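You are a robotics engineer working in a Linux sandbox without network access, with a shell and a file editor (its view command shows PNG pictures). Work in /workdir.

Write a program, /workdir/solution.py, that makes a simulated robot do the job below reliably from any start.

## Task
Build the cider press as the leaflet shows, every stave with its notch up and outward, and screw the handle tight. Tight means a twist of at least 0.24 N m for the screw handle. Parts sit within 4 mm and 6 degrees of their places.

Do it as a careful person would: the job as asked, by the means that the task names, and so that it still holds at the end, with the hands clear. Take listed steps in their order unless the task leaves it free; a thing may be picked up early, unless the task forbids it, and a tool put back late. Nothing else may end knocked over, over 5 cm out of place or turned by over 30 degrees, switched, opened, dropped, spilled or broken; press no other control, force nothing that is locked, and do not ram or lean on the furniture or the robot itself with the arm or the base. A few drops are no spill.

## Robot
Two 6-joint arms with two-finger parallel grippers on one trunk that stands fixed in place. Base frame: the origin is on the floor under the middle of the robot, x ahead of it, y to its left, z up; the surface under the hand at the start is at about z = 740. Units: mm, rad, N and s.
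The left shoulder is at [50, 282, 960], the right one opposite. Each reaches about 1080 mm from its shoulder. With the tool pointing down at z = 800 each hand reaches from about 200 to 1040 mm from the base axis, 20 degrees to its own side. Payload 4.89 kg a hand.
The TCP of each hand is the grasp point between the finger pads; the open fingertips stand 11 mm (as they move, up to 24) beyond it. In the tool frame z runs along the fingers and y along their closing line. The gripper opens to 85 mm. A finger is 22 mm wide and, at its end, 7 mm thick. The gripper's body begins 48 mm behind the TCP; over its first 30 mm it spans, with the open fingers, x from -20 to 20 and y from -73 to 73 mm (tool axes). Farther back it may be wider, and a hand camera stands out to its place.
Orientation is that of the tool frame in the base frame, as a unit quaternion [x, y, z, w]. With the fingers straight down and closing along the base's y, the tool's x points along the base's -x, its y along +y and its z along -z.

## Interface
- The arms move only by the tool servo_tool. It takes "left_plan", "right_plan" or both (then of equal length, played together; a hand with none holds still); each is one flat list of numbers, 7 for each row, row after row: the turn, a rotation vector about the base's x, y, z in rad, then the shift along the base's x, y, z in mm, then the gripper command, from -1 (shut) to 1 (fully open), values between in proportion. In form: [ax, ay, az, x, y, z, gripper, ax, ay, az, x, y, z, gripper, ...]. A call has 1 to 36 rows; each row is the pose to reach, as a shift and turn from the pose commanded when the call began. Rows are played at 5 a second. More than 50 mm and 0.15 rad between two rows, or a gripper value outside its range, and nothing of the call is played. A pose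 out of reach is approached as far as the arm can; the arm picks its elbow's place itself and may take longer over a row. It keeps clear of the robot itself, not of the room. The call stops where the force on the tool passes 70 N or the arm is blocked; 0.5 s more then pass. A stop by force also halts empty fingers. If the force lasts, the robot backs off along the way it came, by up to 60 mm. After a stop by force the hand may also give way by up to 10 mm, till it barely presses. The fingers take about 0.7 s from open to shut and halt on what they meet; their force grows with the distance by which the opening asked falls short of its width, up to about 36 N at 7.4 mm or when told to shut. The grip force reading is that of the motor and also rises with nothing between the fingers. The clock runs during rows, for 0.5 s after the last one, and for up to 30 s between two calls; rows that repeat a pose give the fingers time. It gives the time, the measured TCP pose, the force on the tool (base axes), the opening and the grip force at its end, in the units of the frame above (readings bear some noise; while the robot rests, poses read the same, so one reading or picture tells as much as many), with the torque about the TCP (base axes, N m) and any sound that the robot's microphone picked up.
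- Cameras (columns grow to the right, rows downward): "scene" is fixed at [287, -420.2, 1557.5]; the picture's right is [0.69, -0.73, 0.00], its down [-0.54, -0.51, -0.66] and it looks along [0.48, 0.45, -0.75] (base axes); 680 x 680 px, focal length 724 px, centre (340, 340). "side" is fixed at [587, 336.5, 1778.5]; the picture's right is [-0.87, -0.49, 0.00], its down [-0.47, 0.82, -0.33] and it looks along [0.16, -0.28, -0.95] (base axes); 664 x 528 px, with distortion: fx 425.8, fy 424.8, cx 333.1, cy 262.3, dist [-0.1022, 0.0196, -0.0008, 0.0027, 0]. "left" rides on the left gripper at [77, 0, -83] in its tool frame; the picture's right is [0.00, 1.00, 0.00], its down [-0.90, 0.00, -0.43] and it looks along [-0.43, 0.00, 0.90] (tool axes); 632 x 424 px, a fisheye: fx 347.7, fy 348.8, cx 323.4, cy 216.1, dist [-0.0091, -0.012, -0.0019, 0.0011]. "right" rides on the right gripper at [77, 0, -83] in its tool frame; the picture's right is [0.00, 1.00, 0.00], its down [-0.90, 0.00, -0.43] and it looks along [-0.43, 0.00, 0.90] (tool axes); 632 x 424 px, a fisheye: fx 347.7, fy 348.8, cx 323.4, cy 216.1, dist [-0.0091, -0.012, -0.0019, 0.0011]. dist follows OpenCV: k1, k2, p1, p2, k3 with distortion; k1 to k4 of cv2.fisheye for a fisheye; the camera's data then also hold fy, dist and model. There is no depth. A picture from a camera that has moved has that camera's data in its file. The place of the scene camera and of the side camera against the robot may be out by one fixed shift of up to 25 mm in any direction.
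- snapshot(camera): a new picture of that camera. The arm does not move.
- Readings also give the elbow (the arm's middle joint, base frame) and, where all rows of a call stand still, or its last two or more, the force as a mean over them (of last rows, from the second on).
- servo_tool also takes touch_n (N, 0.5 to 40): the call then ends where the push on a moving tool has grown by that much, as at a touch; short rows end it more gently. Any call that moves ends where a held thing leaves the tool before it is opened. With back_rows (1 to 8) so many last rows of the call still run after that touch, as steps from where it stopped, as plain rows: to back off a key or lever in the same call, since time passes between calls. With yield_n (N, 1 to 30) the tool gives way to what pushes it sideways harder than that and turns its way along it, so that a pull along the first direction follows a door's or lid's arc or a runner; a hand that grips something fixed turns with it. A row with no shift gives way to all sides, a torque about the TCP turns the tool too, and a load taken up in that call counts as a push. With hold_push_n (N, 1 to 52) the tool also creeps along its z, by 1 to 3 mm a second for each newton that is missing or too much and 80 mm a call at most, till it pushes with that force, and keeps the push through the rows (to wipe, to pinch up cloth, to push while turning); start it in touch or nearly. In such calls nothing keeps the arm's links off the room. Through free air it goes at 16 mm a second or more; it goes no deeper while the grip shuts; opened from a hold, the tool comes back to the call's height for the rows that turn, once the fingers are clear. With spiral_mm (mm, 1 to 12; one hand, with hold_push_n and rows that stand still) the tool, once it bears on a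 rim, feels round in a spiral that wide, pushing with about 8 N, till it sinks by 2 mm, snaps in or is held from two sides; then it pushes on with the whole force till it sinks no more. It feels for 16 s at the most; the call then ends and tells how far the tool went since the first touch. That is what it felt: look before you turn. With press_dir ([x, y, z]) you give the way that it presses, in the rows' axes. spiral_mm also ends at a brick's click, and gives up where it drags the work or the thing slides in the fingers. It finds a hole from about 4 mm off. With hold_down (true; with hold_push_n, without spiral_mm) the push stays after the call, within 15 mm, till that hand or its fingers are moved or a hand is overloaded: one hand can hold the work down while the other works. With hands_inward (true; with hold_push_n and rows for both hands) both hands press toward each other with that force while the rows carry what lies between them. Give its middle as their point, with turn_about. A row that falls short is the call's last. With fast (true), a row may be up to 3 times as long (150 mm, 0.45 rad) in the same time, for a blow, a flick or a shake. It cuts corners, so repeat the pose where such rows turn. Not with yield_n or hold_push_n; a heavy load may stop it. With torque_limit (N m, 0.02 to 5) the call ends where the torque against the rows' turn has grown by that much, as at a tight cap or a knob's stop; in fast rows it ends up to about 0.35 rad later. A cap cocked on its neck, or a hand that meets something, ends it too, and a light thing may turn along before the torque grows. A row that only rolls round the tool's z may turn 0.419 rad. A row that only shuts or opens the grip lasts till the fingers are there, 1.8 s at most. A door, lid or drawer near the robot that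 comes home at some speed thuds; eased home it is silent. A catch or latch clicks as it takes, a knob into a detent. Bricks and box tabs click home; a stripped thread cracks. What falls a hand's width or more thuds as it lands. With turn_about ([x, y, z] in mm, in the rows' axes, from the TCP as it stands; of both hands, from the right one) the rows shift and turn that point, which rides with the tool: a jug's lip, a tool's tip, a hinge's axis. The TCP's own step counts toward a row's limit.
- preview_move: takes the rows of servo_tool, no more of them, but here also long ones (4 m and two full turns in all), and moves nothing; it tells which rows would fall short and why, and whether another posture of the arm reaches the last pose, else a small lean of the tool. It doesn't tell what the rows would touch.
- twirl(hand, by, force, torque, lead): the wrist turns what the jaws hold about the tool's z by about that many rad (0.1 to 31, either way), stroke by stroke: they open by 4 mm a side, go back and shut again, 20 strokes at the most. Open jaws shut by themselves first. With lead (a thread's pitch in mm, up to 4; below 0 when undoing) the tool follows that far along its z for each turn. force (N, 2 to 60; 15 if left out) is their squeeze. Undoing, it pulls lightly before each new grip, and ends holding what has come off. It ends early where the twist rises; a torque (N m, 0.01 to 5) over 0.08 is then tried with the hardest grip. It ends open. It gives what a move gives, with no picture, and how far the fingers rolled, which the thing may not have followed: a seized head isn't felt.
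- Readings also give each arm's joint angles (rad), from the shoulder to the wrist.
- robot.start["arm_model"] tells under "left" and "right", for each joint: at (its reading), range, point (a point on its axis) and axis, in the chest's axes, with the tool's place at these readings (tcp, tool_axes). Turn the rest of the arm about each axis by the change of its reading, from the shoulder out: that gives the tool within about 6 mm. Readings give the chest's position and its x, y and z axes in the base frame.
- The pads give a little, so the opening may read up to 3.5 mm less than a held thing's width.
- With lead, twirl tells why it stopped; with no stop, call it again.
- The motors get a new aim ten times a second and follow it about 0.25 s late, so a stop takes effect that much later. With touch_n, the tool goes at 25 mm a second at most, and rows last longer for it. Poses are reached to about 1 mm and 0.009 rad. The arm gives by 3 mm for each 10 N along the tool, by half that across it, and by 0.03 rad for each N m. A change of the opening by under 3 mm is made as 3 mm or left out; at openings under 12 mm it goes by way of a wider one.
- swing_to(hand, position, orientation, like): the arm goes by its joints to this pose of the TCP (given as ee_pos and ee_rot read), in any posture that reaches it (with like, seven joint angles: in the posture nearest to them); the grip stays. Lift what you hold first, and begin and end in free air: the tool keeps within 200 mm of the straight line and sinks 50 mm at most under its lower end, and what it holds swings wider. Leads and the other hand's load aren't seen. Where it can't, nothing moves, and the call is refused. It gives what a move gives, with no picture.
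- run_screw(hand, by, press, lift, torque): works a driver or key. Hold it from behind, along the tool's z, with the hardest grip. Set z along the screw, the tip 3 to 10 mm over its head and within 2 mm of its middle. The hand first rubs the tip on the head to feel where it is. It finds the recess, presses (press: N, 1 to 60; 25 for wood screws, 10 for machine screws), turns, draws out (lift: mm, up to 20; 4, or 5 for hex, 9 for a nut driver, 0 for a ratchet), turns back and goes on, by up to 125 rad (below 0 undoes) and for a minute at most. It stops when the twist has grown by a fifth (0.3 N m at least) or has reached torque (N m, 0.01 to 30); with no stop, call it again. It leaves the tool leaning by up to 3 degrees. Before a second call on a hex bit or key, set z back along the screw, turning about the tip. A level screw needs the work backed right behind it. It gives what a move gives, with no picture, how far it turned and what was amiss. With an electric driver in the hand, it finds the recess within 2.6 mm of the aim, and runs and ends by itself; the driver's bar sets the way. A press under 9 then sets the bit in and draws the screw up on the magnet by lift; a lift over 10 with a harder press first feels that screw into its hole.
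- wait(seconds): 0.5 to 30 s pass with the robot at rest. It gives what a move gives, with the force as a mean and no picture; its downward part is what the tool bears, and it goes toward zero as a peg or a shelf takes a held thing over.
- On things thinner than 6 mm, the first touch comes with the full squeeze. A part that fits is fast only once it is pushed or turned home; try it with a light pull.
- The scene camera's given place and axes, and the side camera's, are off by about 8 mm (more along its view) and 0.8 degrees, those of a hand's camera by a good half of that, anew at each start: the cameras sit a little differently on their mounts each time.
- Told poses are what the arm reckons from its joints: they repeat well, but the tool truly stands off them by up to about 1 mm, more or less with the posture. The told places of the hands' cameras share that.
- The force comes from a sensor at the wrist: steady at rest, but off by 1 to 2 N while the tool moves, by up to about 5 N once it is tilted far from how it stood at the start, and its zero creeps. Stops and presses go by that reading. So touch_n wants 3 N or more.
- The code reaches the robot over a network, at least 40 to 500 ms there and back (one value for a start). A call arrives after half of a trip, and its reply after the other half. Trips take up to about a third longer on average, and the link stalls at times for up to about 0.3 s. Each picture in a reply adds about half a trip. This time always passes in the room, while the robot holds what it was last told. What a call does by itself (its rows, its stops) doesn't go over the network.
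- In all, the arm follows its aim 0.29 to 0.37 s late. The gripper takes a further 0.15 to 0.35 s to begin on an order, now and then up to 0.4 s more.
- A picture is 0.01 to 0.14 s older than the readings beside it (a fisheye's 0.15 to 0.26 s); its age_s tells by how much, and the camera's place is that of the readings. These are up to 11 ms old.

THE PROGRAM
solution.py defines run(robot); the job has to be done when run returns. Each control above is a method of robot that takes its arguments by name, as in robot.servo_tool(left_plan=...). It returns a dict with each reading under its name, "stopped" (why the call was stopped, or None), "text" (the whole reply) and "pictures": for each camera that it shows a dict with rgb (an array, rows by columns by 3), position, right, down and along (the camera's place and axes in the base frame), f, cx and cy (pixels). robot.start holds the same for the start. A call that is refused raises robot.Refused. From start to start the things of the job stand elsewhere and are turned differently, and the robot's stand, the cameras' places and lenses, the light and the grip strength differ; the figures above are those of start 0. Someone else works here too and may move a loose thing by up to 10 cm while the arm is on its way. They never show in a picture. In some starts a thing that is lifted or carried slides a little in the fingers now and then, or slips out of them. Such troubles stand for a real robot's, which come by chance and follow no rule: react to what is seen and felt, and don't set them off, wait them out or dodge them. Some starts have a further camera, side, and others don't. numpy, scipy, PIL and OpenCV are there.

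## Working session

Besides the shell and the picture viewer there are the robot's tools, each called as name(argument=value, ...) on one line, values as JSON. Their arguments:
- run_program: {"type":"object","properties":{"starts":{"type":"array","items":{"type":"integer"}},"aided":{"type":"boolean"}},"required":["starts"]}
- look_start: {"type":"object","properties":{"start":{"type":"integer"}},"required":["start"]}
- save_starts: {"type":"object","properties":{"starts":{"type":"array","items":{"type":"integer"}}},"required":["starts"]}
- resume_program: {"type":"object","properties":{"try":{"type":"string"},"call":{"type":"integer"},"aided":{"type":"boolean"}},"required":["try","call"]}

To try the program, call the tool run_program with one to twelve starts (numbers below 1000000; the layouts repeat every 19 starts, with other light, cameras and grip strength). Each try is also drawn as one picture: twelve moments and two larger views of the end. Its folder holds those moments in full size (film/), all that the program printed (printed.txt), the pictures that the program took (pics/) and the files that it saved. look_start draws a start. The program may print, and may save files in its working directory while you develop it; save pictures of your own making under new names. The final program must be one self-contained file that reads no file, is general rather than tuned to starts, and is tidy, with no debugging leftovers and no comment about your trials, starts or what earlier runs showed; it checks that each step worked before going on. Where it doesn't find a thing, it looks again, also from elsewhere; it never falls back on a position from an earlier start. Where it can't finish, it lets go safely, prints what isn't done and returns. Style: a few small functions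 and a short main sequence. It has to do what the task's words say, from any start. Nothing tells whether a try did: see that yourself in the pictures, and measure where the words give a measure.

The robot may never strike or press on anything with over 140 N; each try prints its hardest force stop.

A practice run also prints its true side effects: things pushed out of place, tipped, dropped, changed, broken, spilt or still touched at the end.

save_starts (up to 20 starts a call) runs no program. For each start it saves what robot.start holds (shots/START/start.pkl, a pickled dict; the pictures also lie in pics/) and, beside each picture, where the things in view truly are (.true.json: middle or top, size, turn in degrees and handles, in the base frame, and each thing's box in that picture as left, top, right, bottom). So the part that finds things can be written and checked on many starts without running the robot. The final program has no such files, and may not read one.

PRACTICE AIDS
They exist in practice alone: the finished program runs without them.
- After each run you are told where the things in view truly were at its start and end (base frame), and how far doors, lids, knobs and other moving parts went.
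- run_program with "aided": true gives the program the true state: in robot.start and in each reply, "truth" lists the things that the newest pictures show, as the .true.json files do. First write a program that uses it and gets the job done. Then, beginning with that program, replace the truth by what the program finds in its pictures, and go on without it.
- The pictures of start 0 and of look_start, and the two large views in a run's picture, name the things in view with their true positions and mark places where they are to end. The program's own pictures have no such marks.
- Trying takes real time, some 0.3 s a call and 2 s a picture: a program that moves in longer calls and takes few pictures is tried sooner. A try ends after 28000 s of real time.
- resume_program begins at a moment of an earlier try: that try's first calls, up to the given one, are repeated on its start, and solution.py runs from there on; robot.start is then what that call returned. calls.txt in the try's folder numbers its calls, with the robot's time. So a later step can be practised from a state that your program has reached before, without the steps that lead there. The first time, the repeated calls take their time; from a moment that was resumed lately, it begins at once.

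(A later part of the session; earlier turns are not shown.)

run_program(starts=[42,46,53])

```text
start 42: the program ran to its end; ended at 906 s after 451 calls; force stops 0; side effects: press ram was dropped, not set down; press washer was dropped, not set down; press hoop was dropped, not set down; press block was dropped, not set down; press handle was dropped, not set down; picture: runs/025_start42/film.png
truly, at the start (base frame, mm): cider press pan middle [433.0, 98.0, 840.0], turned -82.0 degrees; basket stave middle [598.0, 484.0, 806.0], turned -175.0 degrees; basket stave middle [601.0, 447.0, 806.0], turned -175.0 degrees; basket stave middle [605.0, 409.0, 806.0], turned -175.0 degrees; basket stave middle [608.0, 371.0, 806.0], turned -175.0 degrees; basket stave middle [611.0, 333.0, 806.0], turned -175.0 degrees; basket stave middle [614.0, 295.0, 806.0], turned -175.0 degrees; basket stave middle [556.0, -79.0, 806.0], turned -162.0 degrees; basket stave middle [568.0, -116.0, 806.0], turned -162.0 degrees; basket stave middle [580.0, -152.0, 806.0], turned -162.0 degrees; basket stave middle [592.0, -188.0, 806.0], turned -162.0 degrees; basket stave middle [604.0, -224.0, 806.0], turned -162.0 degrees; basket stave middle [616.0, -260.0, 806.0], turned -162.0 degrees; basket hoop middle [423.0, 406.0, 750.0], turned -17.0 degrees; pressing plate middle [446.0, -104.0, 792.0], turned -90.0 degrees; pressing block middle [408.0, -380.0, 754.0], turned -19.0 degrees
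truly, at the end (base frame, mm): cider press pan middle [433.0, 98.0, 840.0], turned -82.0 degrees; basket stave middle [598.0, 484.0, 806.0], turned -175.0 degrees; basket stave middle [601.0, 447.0, 806.0], turned -175.0 degrees; basket stave middle [605.0, 409.0, 806.0], turned -175.0 degrees; basket stave middle [608.0, 371.0, 806.0], turned -175.0 degrees; basket stave middle [611.0, 333.0, 806.0], turned -175.0 degrees; basket stave middle [614.0, 295.0, 806.0], turned -175.0 degrees; basket stave middle [560.0, -81.0, 806.0], turned -160.0 degrees; basket stave middle [573.0, -116.0, 806.0], turned -160.0 degrees; basket stave middle [586.0, -152.0, 806.0], turned -160.0 degrees; basket stave middle [599.0, -188.0, 806.0], turned -163.0 degrees; basket stave middle [616.0, -221.0, 806.0], turned -160.0 degrees; basket stave middle [625.0, -259.0, 806.0], turned -160.0 degrees; basket hoop middle [427.0, 430.0, 750.0], turned -13.0 degrees; pressing plate middle [451.0, -98.0, 792.0], turned -86.0 degrees; pressing block middle [316.0, -348.0, 754.0], turned -59.0 degrees

start 46: the program ran to its end; ended at 482 s after 227 calls; force stops 0; side effects: press washer was dropped, not set down; press hoop was dropped, not set down; press handle was dropped, not set down; press block was dropped, not set down; press ram was dropped, not set down; picture: runs/025_start46/film.png
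truly, at the start (base frame, mm): cider press pan middle [538.0, 40.0, 840.0], turned -93.0 degrees; basket stave middle [712.0, 379.0, 806.0], turned -163.0 degrees; basket stave middle [724.0, 342.0, 806.0], turned -163.0 degrees; basket stave middle [735.0, 306.0, 806.0], turned -163.0 degrees; basket stave middle [746.0, 270.0, 806.0], turned -163.0 degrees; basket stave middle [758.0, 234.0, 806.0], turned -163.0 degrees; basket stave middle [769.0, 197.0, 806.0], turned -163.0 degrees; basket stave middle [769.0, -116.0, 806.0], turned 168.0 degrees; basket stave middle [761.0, -153.0, 806.0], turned 168.0 degrees; basket stave middle [753.0, -190.0, 806.0], turned 168.0 degrees; basket stave middle [745.0, -227.0, 806.0], turned 168.0 degrees; basket stave middle [738.0, -265.0, 806.0], turned 168.0 degrees; basket stave middle [730.0, -302.0, 806.0], turned 168.0 degrees; basket hoop middle [488.0, 315.0, 750.0], turned -107.0 degrees; pressing plate middle [620.0, -185.0, 792.0], turned -89.0 degrees; pressing block middle [612.0, -379.0, 754.0], turned -105.0 degrees
truly, at the end (base frame, mm): cider press pan middle [538.0, 40.0, 840.0], turned -93.0 degrees; basket stave middle [712.0, 379.0, 806.0], turned -163.0 degrees; basket stave middle [724.0, 342.0, 806.0], turned -163.0 degrees; basket stave middle [735.0, 306.0, 806.0], turned -163.0 degrees; basket stave middle [746.0, 270.0, 806.0], turned -163.0 degrees; basket stave middle [758.0, 234.0, 806.0], turned -163.0 degrees; basket stave middle [769.0, 197.0, 806.0], turned -163.0 degrees; basket stave middle [769.0, -116.0, 806.0], turned 168.0 degrees; basket stave middle [761.0, -153.0, 806.0], turned 168.0 degrees; basket stave middle [753.0, -190.0, 806.0], turned 168.0 degrees; basket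 stave middle [745.0, -227.0, 806.0], turned 168.0 degrees; basket stave middle [738.0, -265.0, 806.0], turned 168.0 degrees; basket stave middle [730.0, -302.0, 806.0], turned 168.0 degrees; basket hoop middle [447.0, 196.0, 772.0], turned -80.0 degrees; pressing plate middle [556.0, -129.0, 792.0], turned -125.0 degrees; pressing block middle [608.0, -376.0, 754.0], turned -75.0 degrees

start 53: the program ran to its end; ended at 546 s after 274 calls; force stops 0; side effects: press hoop was dropped, not set down; press block was dropped, not set down; press ram was dropped, not set down; press washer was dropped, not set down; press handle was dropped, not set down; picture: runs/025_start53/film.png
truly, at the start (base frame, mm): cider press pan middle [708.0, 13.0, 840.0], turned -97.0 degrees; basket stave middle [736.0, 425.0, 806.0], turned 173.0 degrees; basket stave middle [732.0, 387.0, 806.0], turned 173.0 degrees; basket stave middle [728.0, 350.0, 806.0], turned 173.0 degrees; basket stave middle [723.0, 312.0, 806.0], turned 173.0 degrees; basket stave middle [719.0, 274.0, 806.0], turned 173.0 degrees; basket stave middle [714.0, 236.0, 806.0], turned 173.0 degrees; basket stave middle [808.0, -149.0, 806.0], turned 173.0 degrees; basket stave middle [803.0, -186.0, 806.0], turned 173.0 degrees; basket stave middle [798.0, -224.0, 806.0], turned 173.0 degrees; basket stave middle [793.0, -262.0, 806.0], turned 173.0 degrees; basket stave middle [788.0, -299.0, 806.0], turned 173.0 degrees; basket stave middle [783.0, -337.0, 806.0], turned 173.0 degrees; basket hoop middle [566.0, 292.0, 750.0], turned 80.0 degrees; pressing plate middle [494.0, -77.0, 792.0], turned -107.0 degrees; pressing block middle [658.0, -370.0, 754.0], turned 133.0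 degrees
truly, at the end (base frame, mm): cider press pan middle [708.0, 13.0, 840.0], turned -97.0 degrees; basket stave middle [736.0, 425.0, 806.0], turned 173.0 degrees; basket stave middle [732.0, 387.0, 806.0], turned 173.0 degrees; basket stave middle [728.0, 350.0, 806.0], turned 173.0 degrees; basket stave middle [723.0, 312.0, 806.0], turned 173.0 degrees; basket stave middle [719.0, 274.0, 806.0], turned 173.0 degrees; basket stave middle [714.0, 236.0, 806.0], turned 173.0 degrees; basket stave middle [808.0, -149.0, 806.0], turned 173.0 degrees; basket stave middle [803.0, -186.0, 806.0], turned 173.0 degrees; basket stave middle [798.0, -224.0, 806.0], turned 173.0 degrees; basket stave middle [793.0, -262.0, 806.0], turned 173.0 degrees; basket stave middle [788.0, -299.0, 806.0], turned 173.0 degrees; basket stave middle [783.0, -337.0, 806.0], turned 173.0 degrees; basket hoop middle [572.0, 288.0, 750.0], turned 85.0 degrees; pressing plate middle [535.0, -82.0, 792.0], turned -103.0 degrees; pressing block middle [708.0, -303.0, 759.0], turned -166.0 degrees
```

```bash
cd /workdir; ls; ls runs | tail -20; wc -l src/*; cat mk.sh
```

```text
dev
keep012.py
lg.sh
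mk.sh
mont.py
pics
raw.py
runs
shots
sm.sh
solution.py
src
src_old
start0
tab.py
v
017_start38
018_start33
018_start38
019_start47
019_start48
019_start50
019_start57
020_start48
020_start50
021_start47
021_start48
021_start50
022_start43
022_start48
023_start43
024_start43
024_start48
025_start42
025_start46
025_start53
   85 src/a_frames.py
  186 src/b_shapes.py
  285 src/c_vision.py
  116 src/d_arm.py
  211 src/e_bench.py
  361 src/f_job.py
 1244 total
#!/bin/bash
# dev build: ./mk.sh [main]
cd /workdir; if [ -n "$1" ]; then cat src/[a-y]_*.py "$@" dev/dbg.py > solution.py; else cat src/*_*.py dev/dbg.py > solution.py; fi; python3 -c "import ast;ast.parse(open('solution.py').read())"
```

```bash
cd /workdir; cat src/a_frames.py src/b_shapes.py
```

```text
"""Builds the cider press in the leaflet's order and screws its handle tight.

Every part is found by matching a model of its edges to the hand cameras' pictures. The cameras
are calibrated on the pan first. Lengths are in mm, angles in rad, poses are 4 x 4 matrices.
"""
import contextlib
import functools
import itertools
from collections import Counter, namedtuple

import cv2
import numpy as np
from numpy import pi
from numpy.linalg import inv, norm
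from scipy.optimize import least_squares, linear_sum_assignment
from scipy.spatial.transform import Rotation
from scipy.stats import qmc

DEG = pi / 180
TABLE_Z = 740.0
CLEAR_Z = TABLE_Z + 250     # a hand this high passes over all parts


class Failed(Exception):
    """A step did not work, but may be tried again."""


class Hopeless(Exception):
    """The job can't be finished."""


# ---------------------------------------------------------------- poses

def frame(position=(0, 0, 0), turn=(0, 0, 0)):
    pose = np.eye(4)
    pose[:3, :3] = cv2.Rodrigues(np.array(turn, float))[0]
    pose[:3, 3] = position
    return pose


def flat(x=0, y=0, z=0, yaw=0):
    return frame((x, y, z), (0, 0, yaw))


def tilt(x=0, y=0):
    """A turn about a level axis, in degrees."""
    return frame(turn=(x * DEG, y * DEG, 0))


def nudge(six):
    return frame(six[:3], six[3:6])


def raised(pose, by):
    return flat(z=by) @ pose


def carry(pose, points):
    return points @ pose[:3, :3].T + pose[:3, 3]


def turn_of(pose):
    return Rotation.from_matrix(pose[:3, :3]).as_rotvec()


def yaw_of(pose):
    return np.arctan2(pose[1, 0], pose[0, 0])


def turned_like(model, pose, period):
    """A pose turned about its z as near to another as a period allows; without a period, all the way."""
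    yaw = yaw_of(inv(pose) @ model)
    return pose @ flat(yaw=round(yaw / period) * period if period else yaw)


def finger_length(opening):
    """How far the fingertips stand beyond the TCP."""
    return 11 + 0.92 * (np.sqrt(57.15 ** 2 - (opening / 2 - 4.9) ** 2) - 43)


def tool_at(tips, heading, lean, opening):
    """Tool pose with the fingertips round a point. With a lean, they point along the heading."""
    return flat(*tips, heading) @ frame(turn=(0, pi - lean, 0)) @ flat(z=-finger_length(opening))


# ---------------------------------------------------------------- models of the parts

class Shape:
    """Edges to look for and convex solids that hide them."""

    def __init__(self, period=None, colour=None):
        self.period = period            # the turn after which it looks the same; None if round
        self.colour = colour            # a mix of R, G, B that is greater left of every edge
        self.edges = np.zeros((0, 6))   # point and tangent
        self.rods = []                  # cylinders, whose sides depend on the viewpoint
        self.solids = []                # rows n, d of the half-spaces n.x + d < 0
        self.corners = []               # of those solids that are boxes
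        self.rests = [flat()]           # the poses in which it can lie on the table, upright first

    def line(self, a, b, gap=4.0):
        a, b = np.array(a, float), np.array(b, float)
        count = max(2, int(norm(b - a) / gap))
        points = a + (b - a) * ((np.arange(count) + 1) / (count + 1))[:, None]
        self.edges = np.vstack([self.edges, np.hstack([points, np.tile((b - a) / norm(b - a), (count, 1))])])
        return self

    def loop(self, corners, gap=4.0):
        for a, b in zip(corners, np.roll(corners, -1, axis=0)):
            self.line(a, b, gap)
        return self

    def circle(self, radius, z, sense=1):
        a = np.linspace(0, 2 * pi, int(np.clip(2.4 * radius, 24, 120)), endpoint=False)
        cos, sin = np.cos(a), np.sin(a)
        rows = np.c_[radius * cos, radius * sin, 0 * a + z, -sense * sin, sense * cos, 0 * a]
        self.edges = np.vstack([self.edges, rows])
        return self

    def lump(self, xs, ys, zs):
        normals = np.kron(np.eye(3), [[-1], [1]])
        self.solids.append(np.c_[normals, [xs[0], -xs[1], ys[0], -ys[1], zs[0], -zs[1]]])
        self.corners.append(np.array(list(itertools.product(xs, ys, zs))))
        return self

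    def box(self, xs, ys, zs, gap=4.0):
        corners = [(xs[i], ys[j]) for i, j in ((0, 0), (1, 0), (1, 1), (0, 1))]
        for z in zs:
            self.loop([(*c, z) for c in corners], gap)
        for c in corners:
            self.line((*c, zs[0]), (*c, zs[1]), gap)
        return self.lump(xs, ys, zs)

    def drum(self, radius, zs):
        a = np.arange(20) * pi / 10
        sides = np.c_[np.cos(a), np.sin(a), 0 * a, 0 * a - 0.985 * radius]
        self.solids.append(np.vstack([sides, [0, 0, -1, zs[0]], [0, 0, 1, -zs[1]]]))
        return self

    def rod(self, a, b, radius):
        self.rods.append((np.array(a, float), np.array(b, float), radius))
        return self

    def cylinder(self, radius, zs):
        return self.rod((0, 0, zs[0]), (0, 0, zs[1]), radius).circle(radius, zs[0]).circle(radius, zs[1]).drum(radius, zs)

    def add(self, other, pose):
        moved = np.c_[carry(pose, other.edges[:, :3]), other.edges[:, 3:] @ pose[:3, :3].T]
        self.edges = np.vstack([self.edges, moved])
        self.rods += [(carry(pose, a), carry(pose, b), radius) for a, b, radius in other.rods]
        self.solids += [solid @ inv(pose) for solid in other.solids]
        self.corners += [carry(pose, corners) for corners in other.corners]
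        return self

    def falls(self, *turns):
        """Adds the rests into which these turns bring it, with its middle over the origin."""
        for turn in turns:
            pose = turn @ frame(-self.middle)
            self.rests.append(raised(pose, -self.lowest(pose)))
        return self

    @property
    def middle(self):
        return (self.edges[:, :3].min(axis=0) + self.edges[:, :3].max(axis=0)) / 2

    def lowest(self, pose):
        return carry(pose, self.edges[:, :3])[:, 2].min()

    def sides(self, eye):
        """The sides of the cylinders as seen from a place."""
        sides = Shape()
        for a, b, radius in self.rods:
            axis = (b - a) / norm(b - a)
            out = eye - a - (eye - a) @ axis * axis
            if norm(out) > 3 * radius:
                cos = radius / norm(out)
                for sin in np.sqrt(1 - cos ** 2) * np.array([1, -1]):
                    off = (cos * out + sin * np.cross(axis, out)) * cos
                    sides.line(a + off, b + off)
        return sides.edges


def pan_shape():
    """The spout points along -y; socket k lies at 30 k degrees."""
    pan = Shape(pi / 6, colour=(1, -0.7, 0)).circle(101, 42).circle(96.5, 42, sense=-1).circle(74.2, 39.7)
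    socket = Shape().loop([(53, -13, 39.7), (53, 13, 39.7), (67.7, 13, 39.7), (67.7, -13, 39.7)])
    for k in range(12):
        pan.add(socket, flat(yaw=k * pi / 6))
    return pan.drum(7.5, (43, 201))


def stave_shape():
    """The notch is at the top, on the +x side; the tongue beside it is tapered. Short edges weigh more."""
    stave = Shape(2 * pi)
    for y in (-12, 12):
        for x, low, high in ((-6.5, 0, 108), (6.5, 0, 92), (1.5, 92, 108)):
            stave.line((x, y, low), (x, y, high))
        stave.line((-6.5, y, 0), (6.5, y, 0), 1.1).line((1.5, y, 92), (6.5, y, 92), 0.7)
        stave.line((-5.5, y / 1.2, 112), (-1, y / 1.2, 112), 0.7)
    for x, z, half in ((-6.5, 0, 12), (6.5, 0, 12), (1.5, 92, 12), (6.5, 92, 12), (-5.5, 112, 10), (-1, 112, 10)):
        stave.line((x, -half, z), (x, half, z), 2.5)
    stave.lump((-6.5, 6.5), (-12, 12), (0, 92)).lump((-6.5, 1.5), (-12, 12), (91, 107.5))
    stave.lump((-5.5, -1), (-10, 10), (107, 112))
    return stave.falls(*[tilt(y=-90) @ flat(yaw=k * pi / 2) for k in range(4)])


def hoop_shape():
    """The lugs lie along x."""
    hoop = Shape(pi).circle(67, 20).circle(64, 20).circle(67, 0).circle(64, 0)
    for k in range(36):
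        hoop.add(Shape().lump((64.1, 66.8), (-5.9, 5.9), (0, 20)), flat(yaw=k * pi / 18))
    lug = Shape().lump((94, 97), (-21.5, 21.5), (0, 20))
    for z, (x, y) in itertools.product((0, 20), ((97, 21.5), (94, 18.5))):
        lug.line((x, -y, z), (x, y, z)).line((65, y, z), (x, y, z)).line((65, -y, z), (x, -y, z))
    lug.lump((64, 97), (18.5, 21.5), (0, 20)).lump((64, 97), (-21.5, -18.5), (0, 20))
    return hoop.add(lug, flat()).add(lug, flat(yaw=pi))


def handle_shape():
    """The bar lies along x, somewhat below the hub's middle."""
    handle = Shape(pi).cylinder(16, (0, 34)).circle(7, 34).circle(7, 0)
    arm = Shape().cylinder(6, (52, 64)).rod((0, 0, 18), (0, 0, 52), 4).drum(3.8, (16, 52))
    for side in (90, -90):
        handle.add(arm, flat(z=12) @ tilt(y=side))
    return handle.falls(tilt(x=90), tilt(x=180))


def gripper_shape(opening):
    hand = Shape().lump((-20, 20), (-75, 75), (-80, -48))
    tip, gap = finger_length(opening), opening / 2
    for side in (1, -1):
        hand.lump((-11, 11), sorted((side * gap, side * (gap + 13))), (tip - 38, tip))
        hand.lump((-20, 20), sorted((side * gap, side * 75)), (-50, tip - 40))
    return hand


PAN = pan_shape()
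SPOUT = Shape(2 * pi, PAN.colour).line((-5.5, -103, 29), (-5.5, -125, 29), 2).line((5.5, -125, 29), (5.5, -103, 29), 2)
STAVE = stave_shape()
RACK = Shape(pi).box((-35, 35), (-120, 120), (0, 10), 7).box((-19.5, 19.5), (-120, 120), (10, 30), 7)
PLATE = Shape().cylinder(51.5, (0, 8)).cylinder(15, (8, 104)).circle(7.3, 104).falls(tilt(y=110.8))
HOOP = hoop_shape()
BLOCK = Shape(pi).box((-45, 45), (-22, 22), (0, 28)).circle(7.5, 28).circle(7.5, 0).falls(tilt(x=90), tilt(y=-90), tilt(y=90))
WASHER = Shape().cylinder(20, (0, 10)).circle(8.2, 10)
HANDLE = handle_shape()


class Thing:
    """A shape with its pose: in the base frame, or in the frame of the thing that it is on."""

    def __init__(self, name, shape, local=None, on=None):
        self.name, self.shape, self.local, self.on = name, shape, local, on
        self.lost = False
        self.tries = Counter()          # how often each arm has gone for it with each grip

    @property
    def pose(self):
        return self.local if self.on is None else self.on.pose @ self.local

    @pose.setter
    def pose(self, pose):
        self.local = pose if self.on is None else inv(self.on.pose) @ pose

    def put_on(self, other):
        pose, self.on = self.pose, other
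        self.pose = pose

    def solids(self):
        back = inv(self.pose)
        return [solid @ back for solid in self.shape.solids]
```

```bash
cd /workdir; cat src/c_vision.py
```

```text
# ---------------------------------------------------------------- vision

def sample(image, pixels):
    """The image's values at pixels of any shape (..., 2)."""
    rows = pixels.reshape(-1, pixels.shape[-2], 2).astype(np.float32)
    values = cv2.remap(image, rows, None, cv2.INTER_LINEAR, borderMode=cv2.BORDER_REPLICATE)
    return values.reshape(*pixels.shape[:-1], -1)


def edge_field(image, floor=3.0):
    """Per pixel the doubled direction of the colour gradient; of length 1 at a clear edge."""
    gx, gy = (cv2.Sobel(image, cv2.CV_32F, i, 1 - i, scale=1 / 8) for i in (1, 0))
    xx, yy, xy = (gx * gx).sum(2), (gy * gy).sum(2), (gx * gy).sum(2)
    return np.dstack([xx - yy, 2 * xy]) / (xx + yy + 3 * floor ** 2)[..., None]


def hidden(eye, points, solids, margin):
    """Which points lie behind one of the solids, grown by a margin."""
    if not solids or not len(points):
        return np.zeros(len(points), bool)
    planes, starts = np.vstack(solids), np.cumsum([0] + [len(s) for s in solids[:-1]])
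    lengths = norm(points - eye, axis=1)[:, None]
    slope = (points - eye) / lengths @ planes[:, :3].T
    cut = (margin - planes @ [*eye, 1]) / np.where(abs(slope) < 1e-9, 1e-9, slope)
    enter = np.maximum.reduceat(np.where(slope <= -1e-9, cut, 0), starts, axis=1)
    leave = np.minimum.reduceat(np.where(slope > -1e-9, cut, lengths), starts, axis=1)
    return (np.minimum(leave, lengths) > enter).any(axis=1)


def distances(points, solids):
    """About how far each point is from the nearest solid; below zero inside one."""
    planes, starts = np.vstack(solids), np.cumsum([0] + [len(s) for s in solids[:-1]])
    return np.maximum.reduceat(points @ planes[:, :3].T + planes[:, 3], starts, axis=1).min(axis=1)


class View:
    """A picture of a hand's fisheye camera."""

    def __init__(self, picture, arm):
        self.arm, self.told = arm, arm.told
        self.focal = np.array([picture["f"], picture["fy"]])
        self.centre, self.dist = np.array([picture["cx"], picture["cy"]]), picture["dist"]
        self.image = cv2.GaussianBlur(picture["rgb"].astype(np.float32), (0, 0), 0.7)
        self.field = cv2.GaussianBlur(edge_field(self.image), (0, 0), 0.8)
        self.gripper = Shape().add(gripper_shape(arm.width), arm.pose)

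    @property
    def pose(self):
        return self.arm.offset @ self.told @ self.arm.mount

    def lens(self, points):
        """Pixels of points in the camera's frame."""
        off = np.hypot(points[..., 0], points[..., 1]) + 1e-9
        angle = np.minimum(np.arctan2(off, points[..., 2]), 1.5)
        bent = angle * np.polyval([*self.dist[::-1], 1], angle * angle)
        return self.centre + self.focal * points[..., :2] * (bent / off)[..., None]

    def pixels(self, points):
        return self.lens(carry(inv(self.pose), points))

    def inside(self, pixels):
        return ((pixels > 5) & (pixels < np.array(self.image.shape[1::-1]) - 6)).all(axis=-1)

    def visible(self, shape, relative, others):
        """Points and tangents of the edges in view, for a pose of the shape in the camera's frame."""
        eye, pose = inv(relative)[:3, 3], self.pose @ relative
        points, tangents = np.hsplit(np.vstack([shape.edges, shape.sides(eye)]), 2)
        ok = self.inside(self.lens(carry(relative, points))) & ~hidden(eye, points, shape.solids, -0.25)
        points, tangents = points[ok], tangents[ok]
        ok = ~hidden(self.pose[:3, 3], carry(pose, points), self.gripper.solids + others, 1.0)
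        return points[ok], tangents[ok]

    def normals(self, points, tangents):
        """Pixels and unit normals of edges in the camera's frame."""
        pixels = self.lens(points)
        along = self.lens(points + 0.1 * tangents) - pixels
        along /= norm(along, axis=-1, keepdims=True) + 1e-12
        return pixels, along[..., ::-1] * [1, -1]

    def nearest_edges(self, pixels, normals, window, colour):
        """Across each expected edge: how far off the best edge lies, and whether there is one."""
        steps = np.arange(-window - 1, window + 1.01, 0.5)
        across = pixels[:, None] + normals[:, None] * steps[:, None]
        profile = sum(sample(self.image, across + k * normals[:, None, ::-1] * [1, -1]) for k in (-1, 0, 1)) / 3
        rise = profile[:, 2:] - profile[:, :-2]
        rise = norm(rise, axis=2) if colour is None else rise @ colour
        before, here, after, steps = rise[:, :-2], rise[:, 1:-1], rise[:, 2:], steps[2:-2]
        peaks = np.where((here >= before) & (here > after) & (here > 3.5), here, 0)
        merit = np.sqrt(peaks) * np.exp(-(steps / window) ** 2)
        at = np.arange(len(pixels)), merit.argmax(axis=1)
        fine = 0.25 * (before - after)[at] / np.minimum((before + after - 2 * here)[at], -1e-6)
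        return steps[at[1]] + np.clip(fine, -0.25, 0.25), merit[at] > 0


def agreement(view, shape, poses, others):
    """For each of several similar poses, the summed match with the picture; and the edge count."""
    relative = inv(view.pose) @ poses
    points, tangents = view.visible(shape, relative[len(poses) // 2], others)
    if not len(points):
        return np.zeros(len(poses)), 0
    turns = relative[:, :3, :3].transpose(0, 2, 1)
    pixels, n = view.normals(points @ turns + relative[:, None, :3, 3], tangents @ turns)
    field = sample(view.field, pixels)
    match = field[..., 0] * (n[..., 0] ** 2 - n[..., 1] ** 2) + field[..., 1] * 2 * n[..., 0] * n[..., 1]
    return (match * view.inside(pixels)).sum(axis=1), len(points)


def best_of(shape, views, poses, others):
    poses = np.array(poses)
    return poses[sum(agreement(view, shape, poses, others)[0] for view in views).argmax()]


def align(shape, views, relative, spread, others, windows=(4, 3, 2, 2)):
    """Finds x so that relative(x, view), the shape's pose in each camera, fits the edges seen.

    spread is how far x may be expected from zero. Gives x, the share of edges met and their count.
    """
    x, spread = np.zeros(len(spread)), np.array(spread, float)
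    for window in windows:
        matches, count = [], 0
        for view in views:
            pose = relative(x * spread, view)
            points, tangents = view.visible(shape, pose, others)
            if len(points):
                pixels, normals = view.normals(carry(pose, points), tangents @ pose[:3, :3].T)
                off, ok = view.nearest_edges(pixels, normals, window, shape.colour)
                matches.append((view, points[ok], (pixels + normals * off[:, None])[ok], normals[ok]))
                count += len(points)
        if count < 10:
            return x * spread, 0.0, count

        def misses(x):
            return np.concatenate([((view.lens(carry(relative(x * spread, view), points)) - found) * normals).sum(1)
                                   for view, points, found, normals in matches])

        miss = misses(x)
        slopes = np.array([misses(x + 1e-3 * step) - miss for step in np.eye(len(x))]).T / 1e-3
        for _ in range(4):
            weighted = slopes.T / (1 + (miss / (0.25 * window)) ** 2)
            step = -np.linalg.solve(weighted @ slopes + np.eye(len(x)), weighted @ miss + x)
            x, miss = x + step, miss + slopes @ step
    return x * spread, (abs(miss) < 0.9).sum() / count, count


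def refine(shape, pose, views, spread, others=(), pivot=None, windows=(4, 3, 2, 2)):
    """Improves a pose by shifts and turns in a pivot frame. Gives it, the share met and the count."""
    pivot = pose if pivot is None else pivot
    rest = inv(pivot) @ pose
    x, share, count = align(shape, views, lambda x, view: inv(view.pose) @ pivot @ nudge(x) @ rest,
                            spread, list(others), windows)
    return pivot @ nudge(x) @ rest, share, count


def merit(fit):
    _, share, count = fit
    return share * count / (count + 100)


def plan_field(views, z, xs, ys):
    """The edge field of the level plane at a height, as a mean over the views, less any even grain."""
    grid = np.dstack([*np.meshgrid(xs, ys), np.full((len(ys), len(xs)), z)])
    total, count = 0, 0
    for view in views:
        pixels, few = view.pixels(grid), grid[::4, ::4]
        behind = hidden(view.pose[:3, 3], few.reshape(-1, 3), view.gripper.solids, 2.0).reshape(few.shape[:2])
        free = view.inside(pixels) & ~np.kron(behind, np.ones((4, 4), bool))[:len(ys), :len(xs)]
        total = total + edge_field(sample(view.image, pixels), 4.0) * free[..., None]
        count = count + free
    mean = (total / (count + 0.5)[..., None]).astype(np.float32)
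    return cv2.GaussianBlur(mean, (0, 0), 0.7) - 0.7 * cv2.GaussianBlur(mean, (0, 0), 6)


def candidates(shape, views, centre, reach, cell):
    """Yields poses within reach (x, y) of a centre where the shape's outline from above matches, the best first."""
    above = np.array([0, 0, 1e5])
    tops = ~hidden(above, shape.edges[:, :3] + (0, 0, 2), shape.solids, 1.0)
    outline = np.vstack([shape.edges[tops], shape.sides(above)])
    half = int(norm(outline[:, :2], axis=1).max() / cell) + 2
    xs, ys = (c + np.arange(-int(r / cell) - half, int(r / cell) + half + 1) * cell for c, r in zip(centre, reach))
    heights = np.round(outline[:, 2] / 6) * 6
    levels = [(outline[heights == h], plan_field(views, centre[2] + outline[heights == h, 2].mean(), xs, ys))
              for h in np.unique(heights)]
    yaws = np.linspace(0, shape.period, int(half * shape.period / 2.5), endpoint=False) if shape.period else [0]
    best, best_yaw = np.full((len(ys), len(xs)), -np.inf), np.zeros((len(ys), len(xs)))
    for yaw in yaws:
        score = 0
        for edges, field in levels:
            kernel = np.zeros((2 * half + 1, 2 * half + 1, 2), np.float32)
            cells = np.round(carry(flat(yaw=yaw), edges[:, :3]) / cell).astype(int) + half
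            doubled = 2 * (np.arctan2(edges[:, 4], edges[:, 3]) + yaw)
            np.add.at(kernel, (cells[:, 1], cells[:, 0]), -np.c_[np.cos(doubled), np.sin(doubled)])
            score = score + sum(cv2.filter2D(field[..., i], -1, kernel[..., i]) for i in (0, 1))
        best_yaw[score > best] = yaw
        best = np.maximum(best, score)
    best = best[half:-half, half:-half]
    while best.max() > -np.inf:
        i, j = np.unravel_index(best.argmax(), best.shape)
        yield flat(xs[j + half], ys[i + half], centre[2], best_yaw[i + half, j + half])
        best[max(0, i - 6):i + 7, max(0, j - 6):j + 7] = -np.inf


def level_candidates(shape, views, others, place, reach, count=6):
    """The best few poses on the table that lie outside the other things."""
    poses = candidates(shape, views, (*place, TABLE_Z), reach, 2.5)
    return itertools.islice((pose for pose in poses if not others or distances(pose[None, :3, 3] + (0, 0, 5), others) > 0), count)


def evolve(score, poses, sizes, turns):
    """A random search: keeps the poses that score best, and strews new ones ever closer round them."""
    rng = np.random.default_rng(0)
    for size in sizes:
        best = poses[np.argsort(-score(poses))[:30]]
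        steps = size * rng.normal(size=(540, 6)) * (1, 1, 1.3, *turns)
        poses = np.insert(np.resize(best, (540, 4, 4)) @ [nudge(step) for step in steps], 285, best, axis=0)
    return poses[score(poses).argmax()]


def settle(shape, views, others, pose, sizes, turns):
    """Shifts and turns a pose about the shape's middle till it meets most edges."""
    back = frame(-shape.middle)
    return evolve(lambda poses: sum(agreement(view, shape, poses @ back, others)[0] for view in views),
                  np.array([pose @ inv(back)]), sizes, turns) @ back


def fallen_candidates(shape, views, others, place, reach):
    """Yields poses for a part that may have tipped over, or may lean on something."""
    for rest in shape.rests:
        lying = shape if rest is shape.rests[0] else Shape(2 * pi).add(shape, rest)
        for pose in level_candidates(lying, views, others, place, reach, 3):
            yield pose @ rest
            yield settle(shape, views, others, pose @ rest, np.geomspace(4, 0.5, 8), (.025, .025, .025))


def tint(colours):
    """Colours without their brightness."""
    return -np.diff(np.log(colours + 8), axis=-1)


def stave_tint(views, staves):
    """The tint that a camera gives the staves, from views of some whose poses are known."""
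    points = np.vstack([carry(pose, np.mgrid[-2:-1, -5:6:10, 35:105:8].reshape(3, -1).T) for pose in staves])
    return np.median(np.vstack([tint(sample(view.image, view.pixels(points)))[view.inside(view.pixels(points))]
                                for view in views]), axis=0)


def stave_marks(view, known):
    """Per pixel: 1 on small patches of the staves' tint, -1 on other tints, 0 on the gripper and on known staves."""
    warmth, redness = np.moveaxis((tint(view.image) - view.arm.wood) @ [[1, 1], [1, -1]], -1, 0)
    wood = ((abs(warmth + 0.05) < 0.35) & (abs(redness + 0.08) < 0.165)).astype(np.float32)
    marks = 2 * wood - 1 - 2 * np.maximum(cv2.blur(wood, (91, 91)) - 0.5, 0) * wood
    for corners in view.gripper.corners + [carry(pose, box) for pose in known for box in STAVE.corners]:
        hull = cv2.convexHull(view.pixels(corners).round().astype(np.int32))
        cv2.polylines(cv2.fillConvexPoly(marks, hull, 0), [hull], True, 0, 3)
    return cv2.GaussianBlur(np.pad(marks[3:-3, 3:-3], 3), (0, 0), 2)


def stave_candidates(views, known, others, place, reach):
    """Yields poses for a stave, standing or fallen: first it is to cover the patches of its tint, then to meet edges."""
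    rng, marks, spin = np.random.default_rng(0), [stave_marks(view, known) for view in views], (.018, .018, .11)
    faces = np.eye(3)[[0] * 60 + [1] * 32 + [2] * 8]
    skin = np.where(faces, np.resize([1, -1], (100, 1)), qmc.Halton(3, seed=0).random(100) * 2 - 1) * (6.5, 12, 56)

    def cover(poses):
        turns = poses[:, :3, :3].transpose(0, 2, 1)
        points = skin @ turns + poses[:, None, :3, 3]
        total = -0.3 * np.maximum(TABLE_Z - 1 - points[..., 2:], 0)
        for view, mark in zip(views, marks):
            rays = poses[:, :3, 3:] - view.pose[:3, 3:]
            total += sample(mark, view.pixels(points)) * abs(faces @ turns @ rays) / norm(rays, axis=1, keepdims=True)
        return total.sum(axis=(1, 2))

    low, high = (*np.subtract(place, reach), TABLE_Z + 3), (*np.add(place, reach), TABLE_Z + 130)
    seeds = rng.uniform(low, high, (int(reach[0] * reach[1] / 100), 1000, 3))
    votes = sum(sample(mark, view.pixels(seeds)) for view, mark in zip(views, marks))
    seeds = seeds.reshape(-1, 3)[np.argsort(-votes.ravel())[:2000]]
    for _ in range(3):
        near = norm(seeds - seeds[:1], axis=1) < 90
        if near.any():
            poses = map(frame, rng.choice(seeds[near][:300], 3000), Rotation.random(3000, rng).as_rotvec())
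            pose = evolve(cover, np.array(list(poses)), np.geomspace(8, 0.8, 11), spin)
            for flip in (np.zeros(3), *np.eye(3) * pi):
                yield settle(STAVE, views, others, pose @ frame(turn=flip) @ flat(z=-56), np.geomspace(2.5, 0.5, 6), spin)
        seeds = seeds[~near]
```

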